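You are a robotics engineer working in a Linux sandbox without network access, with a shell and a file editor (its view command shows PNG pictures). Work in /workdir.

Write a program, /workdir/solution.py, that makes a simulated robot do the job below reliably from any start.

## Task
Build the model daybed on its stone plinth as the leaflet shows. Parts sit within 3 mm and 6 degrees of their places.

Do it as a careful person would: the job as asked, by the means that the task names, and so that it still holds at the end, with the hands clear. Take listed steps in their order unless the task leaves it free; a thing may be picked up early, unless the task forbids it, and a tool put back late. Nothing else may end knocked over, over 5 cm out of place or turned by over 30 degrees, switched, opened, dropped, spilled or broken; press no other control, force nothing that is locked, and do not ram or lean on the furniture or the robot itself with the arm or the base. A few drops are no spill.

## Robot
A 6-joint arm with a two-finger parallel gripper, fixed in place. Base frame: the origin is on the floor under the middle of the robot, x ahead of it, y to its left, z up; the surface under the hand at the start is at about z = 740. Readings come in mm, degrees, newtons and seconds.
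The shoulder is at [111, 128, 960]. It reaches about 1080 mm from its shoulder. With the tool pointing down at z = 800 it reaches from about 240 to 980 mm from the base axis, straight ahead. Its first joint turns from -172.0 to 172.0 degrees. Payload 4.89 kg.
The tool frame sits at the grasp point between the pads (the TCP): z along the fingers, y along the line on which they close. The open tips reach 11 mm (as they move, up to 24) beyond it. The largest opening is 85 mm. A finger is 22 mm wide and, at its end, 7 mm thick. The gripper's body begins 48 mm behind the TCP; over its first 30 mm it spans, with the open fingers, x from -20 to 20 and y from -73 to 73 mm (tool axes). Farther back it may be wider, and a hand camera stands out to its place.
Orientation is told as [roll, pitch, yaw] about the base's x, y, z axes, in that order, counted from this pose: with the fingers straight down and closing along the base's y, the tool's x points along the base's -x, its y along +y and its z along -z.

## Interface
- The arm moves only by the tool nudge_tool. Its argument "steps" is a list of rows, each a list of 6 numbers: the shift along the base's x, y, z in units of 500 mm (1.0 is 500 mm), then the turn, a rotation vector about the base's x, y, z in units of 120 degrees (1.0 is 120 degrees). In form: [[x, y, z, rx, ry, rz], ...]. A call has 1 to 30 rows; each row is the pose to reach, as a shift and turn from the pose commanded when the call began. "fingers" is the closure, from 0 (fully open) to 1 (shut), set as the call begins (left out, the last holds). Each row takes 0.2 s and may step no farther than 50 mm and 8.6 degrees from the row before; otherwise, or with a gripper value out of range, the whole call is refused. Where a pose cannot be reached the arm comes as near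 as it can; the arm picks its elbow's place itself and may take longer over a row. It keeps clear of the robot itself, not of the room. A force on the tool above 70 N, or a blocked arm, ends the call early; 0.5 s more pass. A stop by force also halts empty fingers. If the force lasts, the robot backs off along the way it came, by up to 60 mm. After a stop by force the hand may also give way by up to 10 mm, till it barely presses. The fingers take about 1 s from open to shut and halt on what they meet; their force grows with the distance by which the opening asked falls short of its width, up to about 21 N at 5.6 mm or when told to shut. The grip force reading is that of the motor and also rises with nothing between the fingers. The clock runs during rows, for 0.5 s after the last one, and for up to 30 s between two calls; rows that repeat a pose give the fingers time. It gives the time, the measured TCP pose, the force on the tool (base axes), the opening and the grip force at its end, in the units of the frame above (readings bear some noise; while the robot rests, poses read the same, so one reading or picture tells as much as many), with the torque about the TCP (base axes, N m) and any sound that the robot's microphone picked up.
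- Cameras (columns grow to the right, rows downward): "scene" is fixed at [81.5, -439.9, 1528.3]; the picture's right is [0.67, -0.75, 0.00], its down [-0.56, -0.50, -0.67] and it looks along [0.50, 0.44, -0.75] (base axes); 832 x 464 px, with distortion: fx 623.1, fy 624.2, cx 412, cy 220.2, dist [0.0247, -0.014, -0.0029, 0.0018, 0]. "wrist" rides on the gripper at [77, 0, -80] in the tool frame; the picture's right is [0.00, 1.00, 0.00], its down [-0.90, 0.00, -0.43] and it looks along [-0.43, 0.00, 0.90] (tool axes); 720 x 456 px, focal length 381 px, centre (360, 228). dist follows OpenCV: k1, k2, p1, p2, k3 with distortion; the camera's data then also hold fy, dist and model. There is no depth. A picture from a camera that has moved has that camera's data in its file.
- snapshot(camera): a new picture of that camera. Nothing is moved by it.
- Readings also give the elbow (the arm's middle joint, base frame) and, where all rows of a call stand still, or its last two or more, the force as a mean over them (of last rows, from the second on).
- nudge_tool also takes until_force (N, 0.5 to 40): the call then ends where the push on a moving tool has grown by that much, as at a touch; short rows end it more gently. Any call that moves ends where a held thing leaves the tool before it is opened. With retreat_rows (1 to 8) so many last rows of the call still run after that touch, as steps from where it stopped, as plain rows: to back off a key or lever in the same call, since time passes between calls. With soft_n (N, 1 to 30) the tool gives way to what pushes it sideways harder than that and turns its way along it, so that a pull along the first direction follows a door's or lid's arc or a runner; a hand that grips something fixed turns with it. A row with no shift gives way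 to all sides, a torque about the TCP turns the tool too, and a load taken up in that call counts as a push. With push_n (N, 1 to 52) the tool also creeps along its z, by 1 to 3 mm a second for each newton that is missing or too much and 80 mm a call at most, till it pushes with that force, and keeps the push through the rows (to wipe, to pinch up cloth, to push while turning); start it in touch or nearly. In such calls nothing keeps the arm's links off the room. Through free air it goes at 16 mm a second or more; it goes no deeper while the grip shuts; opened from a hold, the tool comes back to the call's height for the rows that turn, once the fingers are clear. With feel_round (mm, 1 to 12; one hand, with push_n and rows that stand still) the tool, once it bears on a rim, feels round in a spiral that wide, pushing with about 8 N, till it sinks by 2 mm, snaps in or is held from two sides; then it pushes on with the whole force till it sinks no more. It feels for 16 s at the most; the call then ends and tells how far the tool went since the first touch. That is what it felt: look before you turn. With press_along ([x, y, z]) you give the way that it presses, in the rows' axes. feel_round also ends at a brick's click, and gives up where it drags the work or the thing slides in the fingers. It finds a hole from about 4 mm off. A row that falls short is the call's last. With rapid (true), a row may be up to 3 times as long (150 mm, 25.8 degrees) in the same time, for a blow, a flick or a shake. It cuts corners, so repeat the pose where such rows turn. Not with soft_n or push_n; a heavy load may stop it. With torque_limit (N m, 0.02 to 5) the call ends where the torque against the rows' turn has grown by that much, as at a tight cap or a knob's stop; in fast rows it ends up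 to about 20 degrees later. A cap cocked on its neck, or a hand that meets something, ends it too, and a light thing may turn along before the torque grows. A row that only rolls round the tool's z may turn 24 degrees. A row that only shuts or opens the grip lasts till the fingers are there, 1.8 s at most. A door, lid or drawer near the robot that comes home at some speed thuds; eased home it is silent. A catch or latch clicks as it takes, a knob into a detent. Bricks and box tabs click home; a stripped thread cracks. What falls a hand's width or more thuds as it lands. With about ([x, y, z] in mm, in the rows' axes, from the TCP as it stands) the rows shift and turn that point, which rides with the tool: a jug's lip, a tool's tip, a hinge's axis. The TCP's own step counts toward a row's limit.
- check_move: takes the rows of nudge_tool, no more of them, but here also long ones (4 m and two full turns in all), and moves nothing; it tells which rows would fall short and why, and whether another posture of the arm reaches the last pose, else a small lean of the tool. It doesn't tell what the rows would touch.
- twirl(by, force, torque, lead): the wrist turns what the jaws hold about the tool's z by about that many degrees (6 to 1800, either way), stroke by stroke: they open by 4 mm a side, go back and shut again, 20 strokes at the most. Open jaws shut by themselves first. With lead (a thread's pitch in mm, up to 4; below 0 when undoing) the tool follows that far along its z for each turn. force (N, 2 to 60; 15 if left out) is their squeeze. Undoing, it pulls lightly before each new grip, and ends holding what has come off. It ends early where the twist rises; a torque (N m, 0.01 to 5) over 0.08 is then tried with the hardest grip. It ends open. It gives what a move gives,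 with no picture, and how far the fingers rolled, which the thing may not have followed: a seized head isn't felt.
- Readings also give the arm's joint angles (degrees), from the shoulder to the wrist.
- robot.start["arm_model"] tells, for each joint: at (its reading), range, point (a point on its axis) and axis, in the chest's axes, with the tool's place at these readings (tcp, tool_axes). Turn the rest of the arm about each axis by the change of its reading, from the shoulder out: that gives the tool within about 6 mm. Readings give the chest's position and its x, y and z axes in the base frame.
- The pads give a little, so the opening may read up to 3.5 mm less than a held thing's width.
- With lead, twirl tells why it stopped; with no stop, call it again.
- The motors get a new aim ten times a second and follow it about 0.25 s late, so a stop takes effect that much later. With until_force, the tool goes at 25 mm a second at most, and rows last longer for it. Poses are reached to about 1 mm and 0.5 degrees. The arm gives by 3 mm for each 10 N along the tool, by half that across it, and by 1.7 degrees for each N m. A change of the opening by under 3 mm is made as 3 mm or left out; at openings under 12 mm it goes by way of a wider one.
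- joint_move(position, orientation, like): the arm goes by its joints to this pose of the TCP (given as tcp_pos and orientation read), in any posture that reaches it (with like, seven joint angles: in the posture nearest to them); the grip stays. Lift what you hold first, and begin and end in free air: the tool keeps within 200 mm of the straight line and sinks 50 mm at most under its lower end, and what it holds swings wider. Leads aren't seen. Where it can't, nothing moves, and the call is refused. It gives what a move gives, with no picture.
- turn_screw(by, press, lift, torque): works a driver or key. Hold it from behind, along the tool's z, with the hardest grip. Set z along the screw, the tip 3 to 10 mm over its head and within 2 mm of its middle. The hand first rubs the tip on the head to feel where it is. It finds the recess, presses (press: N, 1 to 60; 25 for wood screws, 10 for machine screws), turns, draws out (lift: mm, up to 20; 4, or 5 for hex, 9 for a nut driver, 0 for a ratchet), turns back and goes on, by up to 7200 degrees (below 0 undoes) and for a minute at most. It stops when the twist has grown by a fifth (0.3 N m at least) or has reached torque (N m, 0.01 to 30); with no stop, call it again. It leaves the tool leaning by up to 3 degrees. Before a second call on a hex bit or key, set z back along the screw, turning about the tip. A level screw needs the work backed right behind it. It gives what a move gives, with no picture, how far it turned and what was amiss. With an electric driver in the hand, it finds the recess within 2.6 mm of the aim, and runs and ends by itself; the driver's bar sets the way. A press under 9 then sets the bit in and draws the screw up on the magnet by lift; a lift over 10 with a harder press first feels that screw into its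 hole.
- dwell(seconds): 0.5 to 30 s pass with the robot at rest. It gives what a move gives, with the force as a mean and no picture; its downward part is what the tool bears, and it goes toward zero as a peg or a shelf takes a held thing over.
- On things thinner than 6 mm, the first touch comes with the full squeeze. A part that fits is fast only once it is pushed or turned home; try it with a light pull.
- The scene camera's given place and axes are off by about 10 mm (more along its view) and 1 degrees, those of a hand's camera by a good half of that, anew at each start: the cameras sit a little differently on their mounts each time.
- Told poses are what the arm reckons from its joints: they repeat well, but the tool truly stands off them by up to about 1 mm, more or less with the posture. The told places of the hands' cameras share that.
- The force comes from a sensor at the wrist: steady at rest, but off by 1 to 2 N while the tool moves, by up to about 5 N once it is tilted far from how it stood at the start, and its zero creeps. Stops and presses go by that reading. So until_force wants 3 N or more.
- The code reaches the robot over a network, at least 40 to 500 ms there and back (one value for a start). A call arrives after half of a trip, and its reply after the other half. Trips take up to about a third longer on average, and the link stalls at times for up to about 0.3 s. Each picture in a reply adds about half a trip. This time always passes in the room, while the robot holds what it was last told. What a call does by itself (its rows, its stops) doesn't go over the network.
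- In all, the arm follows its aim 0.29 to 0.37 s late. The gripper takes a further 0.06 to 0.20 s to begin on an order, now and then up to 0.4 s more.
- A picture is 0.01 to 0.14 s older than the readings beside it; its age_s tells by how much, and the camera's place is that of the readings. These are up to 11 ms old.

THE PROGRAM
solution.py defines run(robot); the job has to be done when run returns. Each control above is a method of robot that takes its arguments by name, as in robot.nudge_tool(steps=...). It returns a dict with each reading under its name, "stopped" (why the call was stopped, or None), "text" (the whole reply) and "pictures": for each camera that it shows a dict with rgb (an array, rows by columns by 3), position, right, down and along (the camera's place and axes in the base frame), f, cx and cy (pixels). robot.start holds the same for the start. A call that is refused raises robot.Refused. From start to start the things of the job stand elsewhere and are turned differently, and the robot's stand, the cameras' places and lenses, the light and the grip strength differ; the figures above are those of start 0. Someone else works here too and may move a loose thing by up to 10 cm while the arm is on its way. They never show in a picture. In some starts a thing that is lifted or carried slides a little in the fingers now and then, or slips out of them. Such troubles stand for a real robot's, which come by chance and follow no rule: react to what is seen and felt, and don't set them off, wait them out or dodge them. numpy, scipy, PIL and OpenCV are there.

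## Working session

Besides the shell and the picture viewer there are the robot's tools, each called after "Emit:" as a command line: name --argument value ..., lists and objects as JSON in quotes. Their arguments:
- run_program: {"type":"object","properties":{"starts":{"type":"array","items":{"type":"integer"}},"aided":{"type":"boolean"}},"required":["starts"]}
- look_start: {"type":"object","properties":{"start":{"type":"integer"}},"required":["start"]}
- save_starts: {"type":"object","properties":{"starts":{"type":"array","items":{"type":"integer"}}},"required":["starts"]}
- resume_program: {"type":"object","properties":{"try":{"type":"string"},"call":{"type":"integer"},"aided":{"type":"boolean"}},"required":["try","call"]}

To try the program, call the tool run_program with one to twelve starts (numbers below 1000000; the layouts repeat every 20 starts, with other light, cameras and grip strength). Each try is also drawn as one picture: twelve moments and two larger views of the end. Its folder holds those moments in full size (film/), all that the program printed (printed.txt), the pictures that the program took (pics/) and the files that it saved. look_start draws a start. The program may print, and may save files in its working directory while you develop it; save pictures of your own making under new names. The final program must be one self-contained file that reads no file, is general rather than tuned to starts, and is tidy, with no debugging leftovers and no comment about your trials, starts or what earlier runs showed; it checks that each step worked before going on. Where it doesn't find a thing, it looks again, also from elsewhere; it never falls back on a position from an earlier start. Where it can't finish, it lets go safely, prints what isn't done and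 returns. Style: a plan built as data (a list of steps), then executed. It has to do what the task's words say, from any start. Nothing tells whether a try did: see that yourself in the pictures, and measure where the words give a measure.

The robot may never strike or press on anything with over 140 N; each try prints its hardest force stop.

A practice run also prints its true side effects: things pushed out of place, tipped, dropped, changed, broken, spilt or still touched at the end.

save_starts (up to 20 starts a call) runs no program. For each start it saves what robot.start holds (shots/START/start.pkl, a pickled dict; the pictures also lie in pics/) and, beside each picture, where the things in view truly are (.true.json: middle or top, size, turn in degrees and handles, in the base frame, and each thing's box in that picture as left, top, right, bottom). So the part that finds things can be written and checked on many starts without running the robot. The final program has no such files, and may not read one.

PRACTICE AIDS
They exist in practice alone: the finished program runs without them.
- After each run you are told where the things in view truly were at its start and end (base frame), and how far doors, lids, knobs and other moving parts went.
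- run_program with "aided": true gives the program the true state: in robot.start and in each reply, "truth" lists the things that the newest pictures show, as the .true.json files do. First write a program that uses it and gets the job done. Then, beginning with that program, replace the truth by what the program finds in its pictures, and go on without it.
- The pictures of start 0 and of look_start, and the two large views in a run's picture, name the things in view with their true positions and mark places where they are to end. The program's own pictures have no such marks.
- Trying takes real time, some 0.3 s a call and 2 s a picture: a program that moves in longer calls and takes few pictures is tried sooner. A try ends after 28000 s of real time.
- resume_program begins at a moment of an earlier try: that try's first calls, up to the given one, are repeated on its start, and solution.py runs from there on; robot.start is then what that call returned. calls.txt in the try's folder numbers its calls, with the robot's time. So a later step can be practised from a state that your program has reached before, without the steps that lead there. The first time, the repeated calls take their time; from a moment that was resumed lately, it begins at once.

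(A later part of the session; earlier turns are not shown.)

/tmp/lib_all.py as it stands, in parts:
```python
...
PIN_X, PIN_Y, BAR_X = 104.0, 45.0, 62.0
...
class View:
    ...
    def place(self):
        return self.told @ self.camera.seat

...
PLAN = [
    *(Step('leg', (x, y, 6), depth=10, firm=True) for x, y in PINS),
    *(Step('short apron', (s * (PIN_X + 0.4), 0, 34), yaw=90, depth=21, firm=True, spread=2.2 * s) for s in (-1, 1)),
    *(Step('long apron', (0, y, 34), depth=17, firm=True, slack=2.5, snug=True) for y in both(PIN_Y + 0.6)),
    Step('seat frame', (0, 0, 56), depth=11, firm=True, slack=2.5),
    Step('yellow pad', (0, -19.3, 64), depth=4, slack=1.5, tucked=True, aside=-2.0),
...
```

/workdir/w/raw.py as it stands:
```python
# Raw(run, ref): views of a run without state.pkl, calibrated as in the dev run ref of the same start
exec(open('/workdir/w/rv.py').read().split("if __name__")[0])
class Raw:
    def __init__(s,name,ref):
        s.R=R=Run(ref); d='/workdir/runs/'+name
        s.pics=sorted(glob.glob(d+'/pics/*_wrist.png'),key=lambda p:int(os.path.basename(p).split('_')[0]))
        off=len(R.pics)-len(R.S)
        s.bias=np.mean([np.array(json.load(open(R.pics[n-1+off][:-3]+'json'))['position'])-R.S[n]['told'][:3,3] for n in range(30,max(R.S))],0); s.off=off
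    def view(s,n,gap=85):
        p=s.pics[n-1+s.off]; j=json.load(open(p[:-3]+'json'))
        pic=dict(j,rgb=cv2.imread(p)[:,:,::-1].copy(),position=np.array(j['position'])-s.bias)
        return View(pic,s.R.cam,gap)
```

```bash
cd /workdir && cat src/i_plan.py src/k_hands.py
```

```text
# ---------------------------------------------------------------- the plan

@dataclass(eq=False)
class Step:
    """One part to put in. Its place is in the plinth's frame, with y toward the daybed's back.

    It slides in over its last `depth` mm. Where the fingers can't follow it all the way, it is let
    go from one of the heights in `drops` and then pressed home. A `firm` part has no play. It counts
    as in if it comes to bear less than `slack` above its place. To pass a tall neighbour, it comes
    down by a `detour` along y. A pad is `tucked` in end first, and may then be slid `aside` along y
    till it meets the frame. A part is `spread` along x once it is in, to make room for a `snug` one,
    which just fits between two such.
    """
    name: str
    place: tuple
    yaw: float = 0.0
    depth: float = 0.0
    drops: tuple = (0.0,)
    firm: bool = False
    slack: float = 4.5
    detour: float = 0.0
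    tucked: bool = False
    aside: float = 0.0
    spread: float = 0.0
    snug: bool = False

    @property
    def kind(self):
        return KINDS[self.name]

    @property
    def seat(self):
        return pose(self.place, turn(Z, self.yaw))


# The aprons are set outward on their pins, so that they clear one another's shoulders.
PLAN = [
    *(Step('leg', (x, y, 6), depth=10, firm=True) for x, y in PINS),
    *(Step('short apron', (s * (PIN_X + 0.4), 0, 34), yaw=90, depth=21, firm=True, spread=2.2 * s) for s in (-1, 1)),
    *(Step('long apron', (0, y, 34), depth=17, firm=True, slack=2.5, snug=True) for y in both(PIN_Y + 0.6)),
    Step('seat frame', (0, 0, 56), depth=11, firm=True, slack=2.5),
    Step('yellow pad', (0, -19.3, 64), depth=4, slack=1.5, tucked=True, aside=-2.0),
    Step('red pad', (0, 18.6, 64), depth=12, drops=(5.8,), slack=1.5, tucked=True),
    *(Step('bolster', (x, 0, 76), yaw=90, slack=9) for x in both(86)),
    Step('low table', (0, 0, 76), yaw=90, slack=9),
    *(Step('cushion', (x, 0, 76), slack=9) for x in both(50)),
    Step('backrest', (0, 47, 58), depth=10, firm=True, slack=6),
    *(Step('armrest', (x, -5, 58), yaw=90, depth=10, drops=(0, 5.5), firm=True, slack=3, detour=-4)
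      for x in both(106)),
]

# Looks at the plinth that calibrate the camera: turn from its bearing, elevation, distance.
CALIBRATION = [(-100, 65, 270), (-60, 85, 250), (0, 50, 290), (20, 88, 240), (90, 60, 270), (120, 85, 250)]
# Sets of close looks at a point, used in turn: turn from its bearing, elevation.
CLOSE_LOOKS = [((-70, 76), (0, 86), (70, 76), (0, 58)), ((-100, 70), (-35, 60), (35, 86), (95, 66)),
               ((-60, 62), (-20, 86), (40, 60), (110, 76))]
# Places on the bench to look at in a survey, with the elevation to look from.
SURVEY = ([(x, -370, 85) for x in range(-330, 331, 165)] + [(x, -220, 85) for x in range(330, -331, -165)]
          + [(-330, 60, 75)] + [(x, -70, 85) for x in range(-330, 331, 165)] + [(330, 60, 75)])


# Offsets along and across a part by which the way into its seat is felt for, one go after another.
NUDGES = [(0, 0), (0, 0), (-2, 0), (2, 0), (0, -1.2), (0, 1.2)]


class Hands:
    """Takes things, puts them in and pushes them, checking each act."""

    def __init__(self, eyes):
        self.eyes, self.arm, self.room = eyes, eyes.arm, eyes.room
        self.move, self.source, self.clearness = None, None, 0.0
        self.hold, self.seen = None, None

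    def rise(self, height, opening=None, way=Z):
        arm = self.arm
        start = shifted(arm.aim, min(height, 14) * way)
        return arm.follow(straight(arm.aim, start, 7) + straight(start, shifted(arm.aim, height * way), 30), opening)

    def trim(self, wanted):
        """Takes out what the joints' friction left of a move, arriving from above."""
        arm = self.arm
        aim = stepped(arm.aim, step_between(arm.pose, wanted))
        arm.follow(straight(arm.aim, shifted(aim, 3 * Z)) + [aim, aim])

    def lower(self, target, free, force=5.0):
        """Goes down to a pose, feeling its way for the last bit. Returns how far short it ends."""
        arm, way = self.arm, way_out(target)
        above = shifted(target, min(free, (arm.pose - target)[:3, 3] @ way) * way)
        if apart(arm.pose, above)[0] > 1 and not arm.line(above, 25, rest=1):
            raise Moved('the hand was stopped on its way down', target[:3, 3])
        if np.linalg.norm(np.cross((above - arm.pose)[:3, 3], way)) > 0.9:
            self.trim(above)
        return self.press(target, force)

    def press(self, target, force):
        """Goes on down as far as a pose, or till it bears. Returns how far short that is, with the arm's give."""
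        arm, way = self.arm, way_out(target)
        before = arm.force
        arm.line(shifted(arm.aim, (target - arm.pose)[:3, 3] @ way * way), 3.0, until_force=force)
        return (arm.pose - target)[:3, 3] @ way + GIVE * max((arm.force - before) @ way - 1.5, 0)

    def confirm(self, thing):
        """Checks from above that a thing is where it was believed to be, and refines its pose."""
        room, kind, views = self.room, thing.kind, [self.arm.look()]
        others = near_by(*thing.placed, room.solids(thing))
        starts = [thing.pose] if kind.rail else kind.flips(thing.pose)
        T, score = refit(alone(kind.solid), starts, views, SLIDING, others)
        distance, angle = apart(T, thing.pose)
        log('    confirm', step_between(thing.pose, T)[:3], angle, score)  #DBG
        if score < room.least_likeness(thing):
            raise Moved(f'the {kind.name} is not where it was', thing.middle)
        thing.pose = T
        if distance > 3 or angle > 5:
            raise Trouble(f'the {kind.name} lies a little differently')

    def take(self, move):
        """Takes a thing. A grip that fails counts as a worse one from then on."""
        arm, thing, grip = self.arm, move.thing, move.grip
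        way = way_out(thing.pose @ grip.tool)
        self.eyes.travel(shifted(thing.pose @ grip.tool, HOVER * way), move.take_gap)
        self.confirm(thing)
        grip.cost += 1
        target = thing.pose @ grip.tool
        tips = (carry(target, hand_skin(move.take_gap)) @ way).min()
        short = self.lower(target, (carry(thing.pose, thing.kind.solid.corners) @ way).max() - tips + 5)
        if short > 3:
            self.rise(HOVER, way=way)
            raise Moved(f'the fingers met something over the {thing.kind.name}', thing.middle)
        if arm.reply['stopped']:
            arm.line(shifted(arm.aim, 1.5 * way))
        arm.follow([arm.aim] * 2, 0)
        error = step_between(np.eye(4), inverse(arm.pose) @ target)
        log('    took', 'short', short, 'error', error[:3], 'gap', arm.gap, 'force', arm.force)  #DBG
        self.move, self.source, thing.built = move, arm.pose, None
        self.hold = self.seen = stepped(np.eye(4), error * (1, 0, 1, 0, 1, 0)) @ inverse(grip.tool)
        self.check_hold()
        grip.cost -= 1
        self.rise(HOVER)
        self.check_hold()
        self.clearness = 0.6
        self.clearness = self.sight_held(arm.look(), 0.0)

    def check_hold(self):
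        """What has turned in the fingers is laid down where it is, and like what has fallen it must be found anew."""
        arm, move = self.arm, self.move
        if not move.grip.holds(arm.gap):
            lifted, opening = apart(arm.pose, self.source)[0] > 5, max(move.take_gap, arm.gap + 6)
            if lifted and arm.gap > 4:
                self.sink()
            thing, self.move = move.thing, None
            thing.pose = arm.pose @ self.hold
            point = thing.middle
            log('  !lost', thing.kind.name, point, 'goal', move.goal[:3, 3], 'gap', arm.gap)  #DBG
            if np.linalg.norm((thing.pose - move.goal)[:2, 3]) < 15:
                thing.pose = move.goal
            else:
                self.room.things.remove(thing)
            if arm.gap > 4 or not lifted:
                arm.follow([arm.aim] * 2, opening)
            self.rise(HOVER, opening, way_out(arm.pose))
            raise Moved(f'the {thing.kind.name} is not in the fingers', point)

    def sight_held(self, view, doubt=0.06):
        """Measures how the held thing sits between the pads.

        It may sink and tip there at any time. As the background can mislead, a change has to fit the
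        better the greater it is, and any other shift is only believed if it fits better by the `doubt`.
        Of a rail held by its faces, the pose `seen` goes into the `hold` only as far as it is clearly tipped.
        """
        thing, grip, kind = self.move.thing, self.move.grip, self.move.thing.kind
        thing.pose = view.tool @ self.hold
        if kind.soft or grip.edgy:
            return 0.0
        view, closing, doubt = view.crowded(), view.tool[:3, 1], doubt + kind.doubt
        level = unit(np.cross(closing, -Z))
        tips = pose(carry(view.tool, tip_reach(grip.width) * Z), np.array([level, closing, np.cross(level, closing)]).T)
        group = [(kind.solid, inverse(tips) @ view.tool @ self.seen)]
        others = near_by(BODY, view.tool, self.room.solids(thing), 60)
        axes = np.kron(np.eye(2), tips[:3, :3])
        sinking, shifting = (axes @ stiffness(*spread) @ axes.T for spread in (
            ((0.03, 0.03, 2), (0.02, 3, 0.02)), ((1.5, 0.5, 1.5), (0.4, 3, 0.4))))
        before = likeness(group, tips, [view], others)
        T, score = refit(group, [tips], [view], sinking, others)
        if score < self.clearness - 0.15:
            starts = [tips @ pose(sunk * Z, turn(Y, tipped)) for sunk in (0, 3, 7) for tipped in (0, -6, 6, -15, 15)]
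            T, score = refit(group, starts, [view], sinking, others)
        starts = [T @ pose(by * X) for by in ((0, -4, 4, -8, 8) if kind.solid.radius > 50 else (0,))]
        other, other_score = refit(group, starts, [view], shifting, others)
        if other_score > score + doubt:
            T, score = other, other_score
        log('    held', step_between(np.eye(4), inverse(tips) @ T) * (1, 1, 1, 57, 57, 57), before, score, other_score)  #DBG
        if score > max(before + doubt / 4 + 0.015 * max(sum(apart(tips, T)) - 2, 0), LIKELY):
            self.seen = inverse(view.tool) @ T @ group[0][1]
        if not kind.rail or grip.width > 10:
            self.hold = self.seen
        elif apart(self.hold, self.seen)[1] > 3:
            pivot = pose(tip_reach(grip.width) * Z)
            self.hold = pivot @ pose(R=(self.seen @ inverse(self.hold))[:3, :3]) @ inverse(pivot) @ self.hold
        thing.pose = view.tool @ self.hold
        return max(score, before)

    def carry_to(self, goal):
        """Brings the held thing to a pose."""
        try:
            self.eyes.travel(goal @ inverse(self.hold), load=(self.move.thing, self.hold))
        finally:
            self.check_hold()

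    def let_go(self, opening, height=HOVER):
        arm, thing = self.arm, self.move.thing
        thing.pose, self.move = arm.pose @ self.hold, None
        arm.follow([arm.aim] * 2, opening)
        self.rise(height, way=way_out(arm.pose))

    def set_down(self, goal, opening):
        """Stands the held thing on what is under this pose."""
        way = way_out(goal @ inverse(self.hold))
        self.carry_to(shifted(goal, HOVER * way))
        self.sight_held(self.arm.look())
        self.lower(shifted(goal @ inverse(self.hold), -2 * way), 20, force=4.0)
        log('    set down', (self.arm.pose @ self.hold - goal)[:3, 3], self.arm.force)  #DBG
        self.let_go(opening)

    def sink(self):
        """Lowers the held thing on to whatever is under it, as far as the hand has room."""
        arm = self.arm
        hand = np.vstack([hand_skin(round(gap), 6.0) for gap in (arm.gap, self.move.take_gap)])
        free = self.room.chart(self.move.thing).headroom([arm.pose], hand, 6)[0]
        self.press(shifted(arm.pose, -max(free - 3, 0) * way_out(arm.pose)), 4.0)

    def line_up(self, seat, height, tolerance):
        """Brings the held thing to a height over its seat, by what the camera shows of both."""
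        arm, thing = self.arm, self.move.thing
        corners = thing.kind.solid.corners
        for _ in range(4):
            view = arm.look()
            thing.pose = view.tool @ self.hold
            if not thing.kind.rail:
                self.sight_held(view)
            if not self.eyes.sight_model([view], thing):
                raise Moved('the plinth is not where it was', None)
            wanted = shifted(self.room.plinth @ seat, height * Z)
            miss = (carry(wanted, corners) - carry(arm.pose @ self.hold, corners))[corners[:, 2] < 18]
            log('    miss', np.abs(miss).max(0))  #DBG
            if np.linalg.norm(miss[:, :2], axis=1).max() < tolerance:
                break
            if apart(wanted @ inverse(self.hold), self.move.goal @ self.move.grip.tool)[1] > 20:
                raise Trouble(f'the {thing.kind.name} has turned too far in the fingers')
            self.trim(wanted @ inverse(self.hold))
            self.check_hold()

    def approach(self, step, seat):
        """Brings the held thing over its seat. A rail is first looked at beside the model, against the table."""
        room, thing, seat = self.room, self.move.thing, shifted(seat, step.detour * Y)
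        goal = room.plinth @ seat
        clear = -room.close_up(goal[:3, 3], thing).headroom([goal], thing.kind.solid.skin(3.0), 6)[0]
        high = max(clear + 14, step.depth + 14, 24)
        if thing.kind.rail:
            self.carry_to(shifted(goal, high * Z + 35 * np.sign(seat[:3, 3] @ seat[:3, 1]) * goal[:3, 1]))
            self.sight_held(self.arm.look())
        self.carry_to(shifted(goal, high * Z))
        self.line_up(seat, high, 2.0)

    def try_seat(self, step, seat, beyond, nudge):
        """One go at lowering the held thing to a pose, or a little beyond it. Returns how far short it ends."""
        arm, room = self.arm, self.room
        low = max(step.depth + 4 + 3 * step.kind.rail - (seat[2, 3] - step.place[2]), 4)
        above = room.plinth @ shifted(seat, (0, step.detour, low)) @ inverse(self.hold)
        arm.line(above, 4.0, rest=1, until_force=6)
        self.check_hold()
        if arm.pose[2, 3] > above[2, 3] + 2:
            log('    in: blocked', arm.pose[2, 3] - above[2, 3])  #DBG
            return low + arm.pose[2, 3] - above[2, 3]
        self.line_up(seat, low, 0.6)
        if any(nudge):
            arm.line(shifted(arm.aim, (room.plinth @ seat)[:3, :2] @ nudge), until_force=4)
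        target = shifted(room.plinth @ seat @ inverse(self.hold), -beyond * Z)
        short = self.press(target, 9.0 if step.firm else 4.0) - beyond
        log('    in', 'short', short, 'force', arm.force, 'at', step_between(room.plinth @ seat, arm.pose @ self.hold) * (1, 1, 1, 57, 57, 57))  #DBG
        self.check_hold()
        return short

    def enter(self, step, seat, beyond):
        """Lowers the held thing to a pose in the plinth's frame, feeling for the way in if it must."""
        for attempt, nudge in enumerate(NUDGES if step.depth else NUDGES[:2]):
            short = self.try_seat(step, seat, beyond, nudge)
            if short < step.slack:
                return short
            self.rise(max(step.depth + 8 - self.move.drop - short, 8))
            if not step.kind.rail:
                self.sight_held(self.arm.look())
            elif attempt % 2:
                self.approach(step, shifted(seat, -self.move.drop * Z))
        raise Moved(f'the {step.name} does not go in', self.move.goal[:3, 3])

    def fit_between(self, step, seat):
        """Lowers the held apron between its neighbours. Returns how far short it ends.

        If one end catches on an edge it tips, and is next tried nearer to its other end; if it stops on a
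        shoulder, farther outward. Half way down and level, it only binds: let go, it centres itself.
        """
        along = outward = 0.0
        for _ in NUDGES:
            aim = shifted(seat @ pose(along * X), outward * unit(seat[:3, 3] * Y))
            short = self.try_seat(step, aim, 3.0, (0, 0))
            if short < step.slack:
                return short
            self.sight_held(self.arm.look())
            tipped = 90 - slope(self.move.thing.pose[:3, 0])
            log('    tipped', tipped, along, outward)  #DBG
            if abs(tipped) > 1.5:
                along = np.clip(along - np.copysign(0.8, tipped), -1.6, 1.6)
            elif 6 < short < 9.5:
                return short
            outward = 0.5 * (short < 6)
            self.rise(max(step.depth + 8 - short, 8))
        raise Moved(f'the {step.name} does not go in', self.move.goal[:3, 3])

    def slide(self, way):
        """Moves the held thing along till it meets something."""
        self.arm.line(shifted(self.arm.aim, way), 0.8, until_force=3.5)
        log('    slid', (inverse(self.room.plinth) @ self.arm.pose @ self.hold)[:3, 3], self.arm.force, bool(self.arm.reply['stopped']))  #DBG
        self.check_hold()

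    def tuck_in(self, step, seat):
        """Dips the held pad's far end into the frame and up against it, so that the other end clears the rim."""
        arm, half = self.arm, step.kind.solid.high[0]
        held_at = inverse(self.hold)[0, 3]
        lead = -np.copysign(1, held_at)
        end = pose(lead * half * X)
        tipped = end @ pose(R=turn(Y, lead * np.degrees(4.8 / (half + abs(held_at))))) @ inverse(end)
        self.enter(step, shifted(seat @ pose((-2.5 * lead, 0, 1)) @ tipped, -step.aside * Y), 0.0)
        self.slide(4.5 * lead * (self.room.plinth @ seat)[:3, 0])
        if step.aside:
            arm.line(arm.aim @ self.hold @ inverse(tipped) @ inverse(self.hold), 2.0, rest=1, until_force=5)
            self.slide(1.6 * step.aside * self.room.plinth[:3, 1])

    def put_in(self, step):
        """Lowers the held thing into its seat and lets go."""
        room, move = self.room, self.move
        thing, seat = move.thing, inverse(room.plinth) @ move.goal
        self.approach(step, seat)
        spot = np.zeros(3) if step.kind.rail else carry(inverse(self.hold), tip_reach(12) * Z)
        if step.tucked:
            self.tuck_in(step, seat)
            unsure = False
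        else:
            short = (self.fit_between(step, seat) if step.snug
                     else self.enter(step, shifted(seat, move.drop * Z), 0.0 if move.drop else 3.0))
            unsure = step.depth and (short > 1.5 or step.kind.rail)
        if step.spread:
            self.slide(step.spread * room.plinth[:3, 0] + Z)
        self.let_go(move.leave_gap, 25 if unsure else HOVER)
        thing.pose, thing.built = room.plinth @ seat, step
        if unsure:
            self.press_home(thing, carry(thing.pose, spot))
        if step.tucked:
            self.bed_down(thing)

    def feel(self, thing, spot):
        """Presses on a part with the shut finger tips, and stays. Returns how much too high it stands there."""
        tool = shifted(self.arm.aim, spot - carry(self.arm.aim, tip_reach(12) * Z))
        top = around(spot, 6, 1.0).relief([thing.placed]).max()
        tool = shifted(tool, (top - carry(tool, hand_skin(0))[:, 2].min()) * Z)
        self.arm.line(shifted(tool, 20 * Z), rest=5, opening=0)
        short = self.lower(shifted(tool, -3 * Z), 12, force=7.0) - 3
        log('    pressed', short, self.arm.force)  #DBG
        return short

    def press_home(self, thing, spot):
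        high = self.feel(thing, spot)
        self.rise(HOVER)
        if high > 3:
            raise Moved(f'the {thing.kind.name} stands proud', thing.middle, thing)

    def bed_down(self, thing):
        """Feels a pad over both outer crossbars; pressed farther out, it would tip up.

        One that rides on a rim is rubbed inward and to both sides, till it drops in.
        """
        arm, (lengthwise, across) = self.arm, thing.pose[:3, :2].T
        for outward in (-lengthwise, lengthwise):
            spot = thing.middle + BAR_X * outward
            tools = np.array([upright(spot + HOVER * Z, bearing(outward) + turned) for turned in (0, 90, -90)])
            self.eyes.travel(tools[arm.kin.reaches(tools, self.room.chart()).argmax()], 0)
            for size in (3, 4, 5):
                if self.feel(thing, spot) < 1.9:
                    self.rise(HOVER)
                    break
                pressed = shifted(arm.aim, -2 * Z)
                for inward, aside in ((0, 0), (1, 0), (1, -1), (1, 1)):
                    arm.line(shifted(pressed, size * (aside * across - inward * outward)), 1.0, rest=1)
                    log('    rub', (arm.pose - pressed)[:3, 3], arm.force)  #DBG
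                self.rise(20)
            else:
                self.press_home(thing, spot)

    def shove(self, thing, start, way, opening, drags):
        arm = self.arm
        self.eyes.travel(shifted(start, HOVER * Z), opening)
        if self.lower(shifted(start, -2 * drags * Z), 22, force=4.0) < 2.5 + 2 * drags:
            if drags:
                arm.line(shifted(arm.aim, -2 * Z))
            log('    shoving', (arm.pose - start)[:3, 3], arm.force)  #DBG
            arm.line(shifted(arm.aim, way + 3 * (not drags) * unit(way)), 5.0, until_force=10)
            log('    shoved', (arm.pose - start)[:3, 3], arm.force)  #DBG
            arm.line(shifted(arm.aim, 4 * (Z if drags else -unit(way))))
            thing.pose = shifted(thing.pose, way)
        self.rise(HOVER)
        self.eyes.look_again(thing.middle)
```

```bash
cd /workdir && cat /tmp/stop.py; cat build.sh final.sh; cat src/l_job.py; ./build.sh w/dbg.py /tmp/stop.py
```

```text
del PLAN[8:]
TRIES = 2
#!/bin/sh
# build.sh [extra files appended]
cd /workdir; cat src/*.py "$@" > solution.py; python3 -c "import ast;ast.parse(open('solution.py').read())"
#!/bin/sh
cd /workdir; cat src/*.py | grep -v '#DBG' > solution.py
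python3 - <<'P'
import re,ast
s=open('/workdir/solution.py').read()
s=re.sub(r'\n{4,}','\n\n\n',s).rstrip()+'\n'
ast.parse(s); open('/workdir/solution.py','w').write(s)
P
class Builder:
    """Works through the plan, and deals with what goes wrong."""

    def __init__(self, robot):
        self.arm = Arm(robot)
        self.eyes = Eyes(self.arm)
        self.hands, self.room = Hands(self.eyes), self.eyes.room
        self.cleared, self.retaken, self.shoved = set(), Counter(), []

    def persist(self, act, *arguments):
        """Repeats an act till it says that it is done."""
        trouble = None
        for _ in range(TRIES):
            try:
                if trouble:
                    self.recover(trouble)
                trouble = None
                if act(*arguments) is not False:
                    return
            except (Trouble, self.arm.robot.Refused, ValueError, LookupError) as caught:
                print('Trying again:', caught)
                if not isinstance(caught, Trouble): log('  !CRASH', __import__('traceback').format_exc())  #DBG
                trouble = caught
        raise Trouble(trouble or 'a part cannot be brought into a good position')

    def recover(self, trouble):
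        held = self.hands.move
        self.put_back()
        if held:
            self.eyes.look_again(held.thing.middle)
        if isinstance(trouble, Moved):
            if trouble.point is None:
                self.eyes.find_model()
            else:
                self.eyes.look_again(trouble.point, trouble.suspect)

    def put_back(self):
        hands = self.hands
        if hands.move:
            hands.rise(30)
            hands.set_down(hands.source @ hands.hold, hands.move.take_gap)

    def mount(self, step):
        """One go at a step. False if it only made ready for the next go."""
        room, kin = self.room, self.arm.kin
        if not room.open_steps([step]):
            return True
        self.eyes.hunt(step.kind)
        goals, move = step.kind.twins(room.seat_of(step)), None
        inside = [thing for thing in room.loose() if near_by(step.kind.solid, goals[0], [thing.placed], 1)]
        for thing in inside:
            if thing.kind is step.kind and (room.in_place(step, thing.pose) or room.engaged(step, thing.pose)):
                thing.pose, thing.built = step.kind.nearest(goals[0], thing.pose), step
                if step.tucked:
                    self.hands.bed_down(thing)
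                return True
        if len(inside) > sum(thing.kind is step.kind for thing in inside[:1]) and self.park(self.parkings(inside)):
            return False
        things = room.loose(step.kind)
        things = [thing for thing in things if thing in inside] or list(filter(room.on_plinth, things)) or things
        if not things:
            raise Trouble(f'no {step.name} is to be seen')
        if not step.depth and room.in_place(step, things[0].pose, 6):
            goals = [shifted(goal, (goal - things[0].pose)[:3, 3] * (0.5, 0.5, 0)) for goal in goals]
        for thing in things:
            move = plan_move(kin, room, thing, goals, step.drops, limit=move.cost if move else np.inf) or move
        log('STEP', step.name, step.place, move and describe(move))  #DBG
        if (move is None or move.cost > 1.5 + 0.4 * move.drop) and self.shove_clear(step, things, goals, move):
            return False
        if move is None:
            if not self.park(self.remedies(step, things, goals)):
                raise Moved(f'there is no way to take the {step.name}', things[0].middle)
            return False
        self.hands.take(move)
        if not self.taken_well(step, move):
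            return False
        self.hands.put_in(step)
        self.inspect(move.thing)
        return bool(move.thing.built)

    def taken_well(self, step, move):
        """Checks a hold by the opening and by the picture. A doubtful one is given up, but not for ever."""
        excess, earlier = self.arm.gap - move.grip.width, self.retaken[step]
        if step.kind.solid is BOLSTER and excess < -0.55 and earlier < 4:
            self.retaken[step] += 1
            self.roll_over(move.thing)
            return False
        if not step.kind.soft and (excess > 0.35 and earlier < 3 or self.hands.clearness < 0.4 and not earlier):
            self.retaken[step] += 1
            raise Trouble(f'the {step.name} does not sit in the fingers as it should')
        return True

    def roll_over(self, thing):
        """Rolls a bolster off its side, on which it looks as ever but is narrower; else it gives it more room."""
        self.put_back()
        middle = pose(thing.kind.solid.middle)
        for T in (thing.pose @ middle @ pose(R=turn(X, 90)) @ inverse(middle), thing.pose):
            thing.pose = T
            if self.park(self.parkings([thing])):
                break

    def shove_clear(self, step, things, goals, move):
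        """Pushes a part into the clear, if it can then be taken much better; from one spot twice at most."""
        room, kin = self.room, self.arm.kin
        for thing in [move.thing] if move else things:
            earlier = sum(np.linalg.norm(spot - thing.middle) < 8 for spot in self.shoved)
            shove = earlier < 2 and plan_shove(kin, room, thing)
            if shove and plan_move(kin, room, Thing(thing.kind, shifted(thing.pose, shove[1])), goals, step.drops,
                                   [thing], move.cost - 1 if move else np.inf):
                log('  shove')  #DBG
                self.shoved.append(thing.middle)
                self.hands.shove(thing, *shove)
                return True
        return False

    def parkings(self, things):
        """Moves that put one of some things aside, the better first."""
        for planner in (plan_parking, plan_rescue):
            moves = [planner(self.arm.kin, self.room, thing) for thing in things]
            yield from sorted(filter(None, moves), key=lambda move: move.cost)

    def remedies(self, step, things, goals):
        """Moves that might help a step on: one of its own parts laid better, or another put out of the way."""
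        room, kin, later = self.room, self.arm.kin, PLAN[PLAN.index(step) + 1:]
        places = [thing.placed for thing in things] + [(step.kind.solid, goals[0])]
        others = [other for other in room.things if other not in things and other.built in (None, *later)
                  and near_by(*other.placed, places, 70)]
        ideal = [Thing(step.kind, T) for T in room.free_places(things[0], np.eye(3), 2)[::5]]
        if any(plan_move(kin, room, thing, goals, step.drops, things) for thing in ideal):
            yield from self.parkings(things)
        yield from self.parkings([other for other in others
                                  if any(plan_move(kin, room, thing, goals, step.drops, [other]) for thing in things)])
        yield from self.parkings([other for other in others if any(
            plan_parking(kin, room, thing, [other]) and not plan_parking(kin, room, thing) for thing in things)])
        for other in sorted(others, key=lambda other: -later.index(other.built) if other.built else -len(later)):
            if (step, other) not in self.cleared:
                self.cleared.add((step, other))
                yield from self.parkings([other])

    def park(self, moves):
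        """Does the first of some moves that put a thing aside. False if there is none."""
        move = next(moves, None)
        if move:
            log('  park', move.thing.kind.name, describe(move))  #DBG
            self.hands.take(move)
            self.hands.set_down(shifted(move.goal, move.drop * Z), move.leave_gap)
            self.eyes.look_again(move.thing.middle)
        return bool(move)

    def inspect(self, thing):
        """Checks that a part that was let go lies in its place; in doubt it is looked at from all sides."""
        room, group, views = self.room, alone(thing.kind.solid), [self.arm.look()]
        self.eyes.sight_model(views)
        others = near_by(*thing.placed, room.solids(thing))
        T, score = refit(group, [thing.pose], views, SEATED, others)
        log('    inspect', step_between(thing.pose, T) * (1, 1, 1, 57, 57, 57), likeness(group, thing.pose, views, others), score)  #DBG
        if score < (FAINT if thing.kind.rail else LIKELY) or not room.in_place(thing.built, T):
            self.eyes.look_again(thing.middle, thing)
        elif score > SURE:
            room.reseat(thing, T)

    def advance(self):
        """Does the first step that is open; with none left, looks the model over. True if all is well."""
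        steps = self.room.open_steps(PLAN)
        if steps:
            self.persist(self.mount, steps[0])
            return False
        self.persist(self.eyes.look_again, self.room.plinth[:3, 3])
        return not self.room.open_steps(PLAN)

    def build(self):
        try:
            for act in (self.eyes.find_plinth, self.eyes.find_bench, self.eyes.survey):
                self.persist(act)
            if not any(self.advance() for _ in range(len(PLAN) + TRIES)):
                raise Trouble('parts keep leaving their places')
        except Trouble as trouble:
            self.give_up(trouble)
        self.hands.rise(HOVER)

    def give_up(self, trouble):
        """Lets go safely and tells what is left to do."""
        try:
            self.put_back()
        except (Trouble, self.arm.robot.Refused):
            if self.hands.move:
                self.hands.sink()
                self.hands.let_go(self.hands.move.take_gap)
        print(f'Giving up: {trouble}. Not put in:', ', '.join(step.name for step in self.room.open_steps(PLAN)))


def run(robot):
    Builder(robot).build()
```

Emit:
run_program --starts '[201]'

```text
start 201: the program ran to its end; ended at 441 s after 240 calls; force stops 0; side effects: none; picture: runs/060_start201/film.png
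truly, at the start (base frame, mm): stone plinth middle [596.0, 139.0, 748.0], turned 26.0 degrees; model leg middle [559.0, 306.0, 770.0], turned -171.0 degrees; model leg middle [860.0, -20.0, 770.0], turned 58.0 degrees; model leg middle [696.0, -210.0, 770.0], turned -64.0 degrees; model leg middle [678.0, -153.0, 770.0], turned -178.0 degrees; short apron middle [916.0, -129.0, 756.0], turned -125.0 degrees; long apron middle [850.0, 183.0, 756.0], turned -90.0 degrees; short apron middle [1035.0, -145.0, 751.0], turned -68.0 degrees; long apron middle [900.0, 183.0, 756.0], turned -90.0 degrees; seat frame middle [805.0, 405.0, 746.0], turned 6.0 degrees; yellow model pad middle [847.0, 529.0, 746.0], turned 0.0 degrees; red model pad middle [745.0, 594.0, 746.0], turned 6.0 degrees; model backrest middle [955.0, 183.0, 764.0], turned -90.0 degrees; model armrest middle [705.0, -66.0, 760.0], turned 0.0 degrees; model armrest middle [705.0, -112.0, 760.0], turned 0.0 degrees; model bolster middle [934.0, -210.0, 747.0], turned -88.0 degrees
truly, at the end (base frame, mm): stone plinth middle [596.0, 139.0, 748.0], turned 26.0 degrees; model leg middle [482.0, 134.0, 776.0], turned -64.0 degrees; model leg middle [709.0, 144.0, 776.0], turned -154.0 degrees; model leg middle [521.0, 53.0, 776.0], turned 26.0 degrees; model leg middle [669.0, 225.0, 776.0], turned 27.0 degrees; short apron middle [501.0, 93.0, 785.0], turned -64.0 degrees; long apron middle [615.0, 98.0, 785.0], turned 26.0 degrees; short apron middle [689.0, 185.0, 785.0], turned -63.0 degrees; long apron middle [575.0, 180.0, 785.0], turned 26.0 degrees; seat frame middle [805.0, 405.0, 746.0], turned 6.0 degrees; yellow model pad middle [847.0, 529.0, 746.0], turned 0.0 degrees; red model pad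 middle [745.0, 594.0, 746.0], turned 6.0 degrees; model backrest middle [955.0, 183.0, 764.0], turned -90.0 degrees; model armrest middle [705.0, -66.0, 760.0], turned 0.0 degrees; model armrest middle [705.0, -112.0, 760.0], turned 0.0 degrees; model bolster middle [934.0, -210.0, 747.0], turned -88.0 degrees
```

```bash
cd /workdir && grep -n -E "STEP|in short|tipped|slid|PRINT|pressed|inspect" runs/060_start201/log.txt | cut -c1-170 | tail -42; cat w/t63.py; cat w/t64.py
```

```text
25:  85.5 #028 STEP leg (-104.00 -45.00 6) from [ 696. -210.  771.] cost 0.1 w18 tip[0, 4, 19] tilt 0/0 gaps 36/30 drop 0.0
42: 141.3 #034     in short 0.19 force [0.1 0.3 0.8] at [ 0.23 -0.02  0.21  0.27 -0.09 -0.12]
44: 145.1 #035     inspect [ 0.3   0.22 -0.64  0.14 -0.02 -0.18] 0.86 0.87
45: 145.1 #035 STEP leg (-104.00 45.00 6) from [559. 307. 771.] cost 0.1 w18 tip[0, 4, 19] tilt 0/0 gaps 36/30 drop 0.0
65: 175.5 #042     in short 0.13 force [-0.1  0.6  0.8] at [-0.12  0.34  0.11 -0.1   0.26 -0.17]
67: 178.6 #043     inspect [ 0.21  0.3  -0.72  0.15  0.09 -0.16] 0.85 0.85
68: 178.6 #043 STEP leg (104.00 -45.00 6) from [860. -20. 771.] cost 0.1 w18 tip[4, 0, 19] tilt 0/0 gaps 36/30 drop 0.0
84: 205.8 #049     in short 0.42 force [-1.2  0.1  4.7] at [-0.04  0.34 -0.45  0.08 -0.06 -0.07]
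86: 209.3 #050     inspect [-0.1   0.36 -0.72  0.28  0.13 -0.08] 0.87 0.91
87: 209.3 #050 STEP leg (104.00 45.00 6) from [ 678. -153.  771.] cost 0.2 w18 tip[0, 4, 19] tilt 1/0 gaps 36/30 drop 0.0
97: 241.2 #054     in short -0.22 force [-2.6  2.7  5.6] at [-0.05  0.65 -1.33  0.07  0.05  0.24]
99: 244.8 #055     inspect [-0.25  0.73 -0.91  0.47  0.19  0.17] 0.84 0.90
100: 244.8 #055 STEP short apron (-104.40 0 34) from [ 916. -129.  755.] cost 0.5 w18 tip[0, 0, 9] tilt 9/0 gaps 36/30 drop 0.0
119: 281.1 #062     in short -0.10 force [-1.4 -0.1  5.8] at [ 0.52 -0.4  -1.35 -0.47  0.03 -0.15]
120: 282.7 #062     slid [-105.56   -0.37   32.75] [1.1 1.2 3.9] False
122: 285.8 #063     inspect [ 0.04  0.26 -0.77  0.34 -0.24  0.07] 0.90 0.97
123: 285.8 #063 STEP short apron (104.40 0 34) None
135: 333.7 #070 STEP short apron (104.40 0 34) from [936. -41. 761.] cost 0.2 w18 tip[0, 0, 12] tilt 1/0 gaps 36/30 drop 0.0
154: 363.3 #077     in short 0.02 force [-0.6  0.2  4.4] at [ 0.82 -0.06 -0.88 -0.05 -0.15 -0.05]
155: 364.9 #077     slid [106.36  -0.31  33.02] [-1.6 -0.6  3.7] False
157: 368.1 #078     inspect [ 0.02 -0.09 -0.9  -0.12  0.17 -0.01] 0.93 0.98
158: 368.1 #078 STEP long apron (0 -45.60 34) from [850. 183. 756.] cost 0.5 w18 tip[40, 0, 11] tilt 0/0 gaps 36/30 drop 0.0
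168: 390.4 #082     in short -0.57 force [-0.6  0.2  4. ] at [ 0.44  0.23 -1.36  0.22  0.41 -0.03]
170: 394.0 #083     inspect [-0.04  0.09 -0.83  0.28 -0.42  0.13] 0.92 0.94
171: 394.0 #083 STEP long apron (0 45.60 34) from [900. 183. 756.] cost 0.5 w18 tip[40, 0, 11] tilt 0/0 gaps 36/30 drop 0.0
181: 417.2 #087     in short -0.70 force [-1.  -0.1  4. ] at [ 0.14 -0.28 -1.68 -0.21  0.41 -0.03]
183: 420.9 #088     inspect [-0.17 -0.03 -0.46  0.2  -0.29 -0.06] 0.92 0.94
import glob,re,collections
C=collections.defaultdict(list)
for f in sorted(glob.glob('/workdir/runs/0[2-9]*/log.txt')):
    cur=None
    for l in open(f):
        m=re.search(r'STEP (.*?) \((.*?)\)',l)
        if m: cur=[]; C[m[1]].append((f.split('/')[-2],m[2],cur))
        elif cur is not None:
            m=re.search(r' in short (\S+)',l)
            if m: cur.append(float(m[1]))
            m=re.search(r' pressed (\S+)',l)
            if m: cur.append('p'+m[1])
            if 'PRINT' in l: cur.append(l.split('PRINT')[1].strip()[14:])
for k in ('leg','short apron','long apron','seat frame'):
    L=[r for r in C[k] if r[2] and isinstance(r[2][0],float)]
    bad=[r for r in L if r[2][0]>2.5]
    print(k,len(L),len(bad))
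    for r in bad: print('   ',*r)
exec(open('/workdir/w/raw.py').read())
def log(*a): pass
W=Raw('057_start201','058_start201'); R=W.R; room=R.room(80)
e=Eyes.__new__(Eyes); e.room=room; e.arm=None; e.faintest=.2
snaps=[l.split() for l in open('/workdir/runs/057_start201/calls.txt') if 'snapshot' in l]
far=[n for n in range(106,400) if 200<np.linalg.norm((inverse(room.plinth)@W.view(n).told)[:3,3]) and np.linalg.norm(W.view(n).project(room.plinth[None,:3,3])[0][0]-(360,228))<130]
print(far)
for sel in (far[:4],far[4:8],far[8:12],far[:16]):
    views=[W.view(n) for n in sel]
    e.sight_model(views); P=room.plinth
    for t in room.things:
        if t.built:
            seat=t.kind.nearest(P@t.built.seat,t.pose)
            T=fit(alone(t.kind.solid),seat,views,stiffness(2,2),FINE+(2,2),room.solids(t))
            pts=np.array([[0,0,8],[0,0,60]]) if t.kind.name=='leg' else np.array([[-45,0,17],[45,0,17]]) if 'short' in t.kind.name else np.array([[-104,0,17],[104,0,17]])
            print(t.kind.name,*carry(inverse(P)@T,pts),round(likeness(alone(t.kind.solid),T,views,room.solids(t)),2))
    print()
```

```bash
cd /workdir && cat > /tmp/stress.py <<'E'

del PLAN[9:]
TRIES = 4
for _s in PLAN:
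    if _s.name == 'short apron':
        _s.place = (np.sign(_s.place[0]) * (PIN_X - 0.5), 0, 34)
E
./build.sh w/dbg.py /tmp/stress.py
```

```text
(no output)
```

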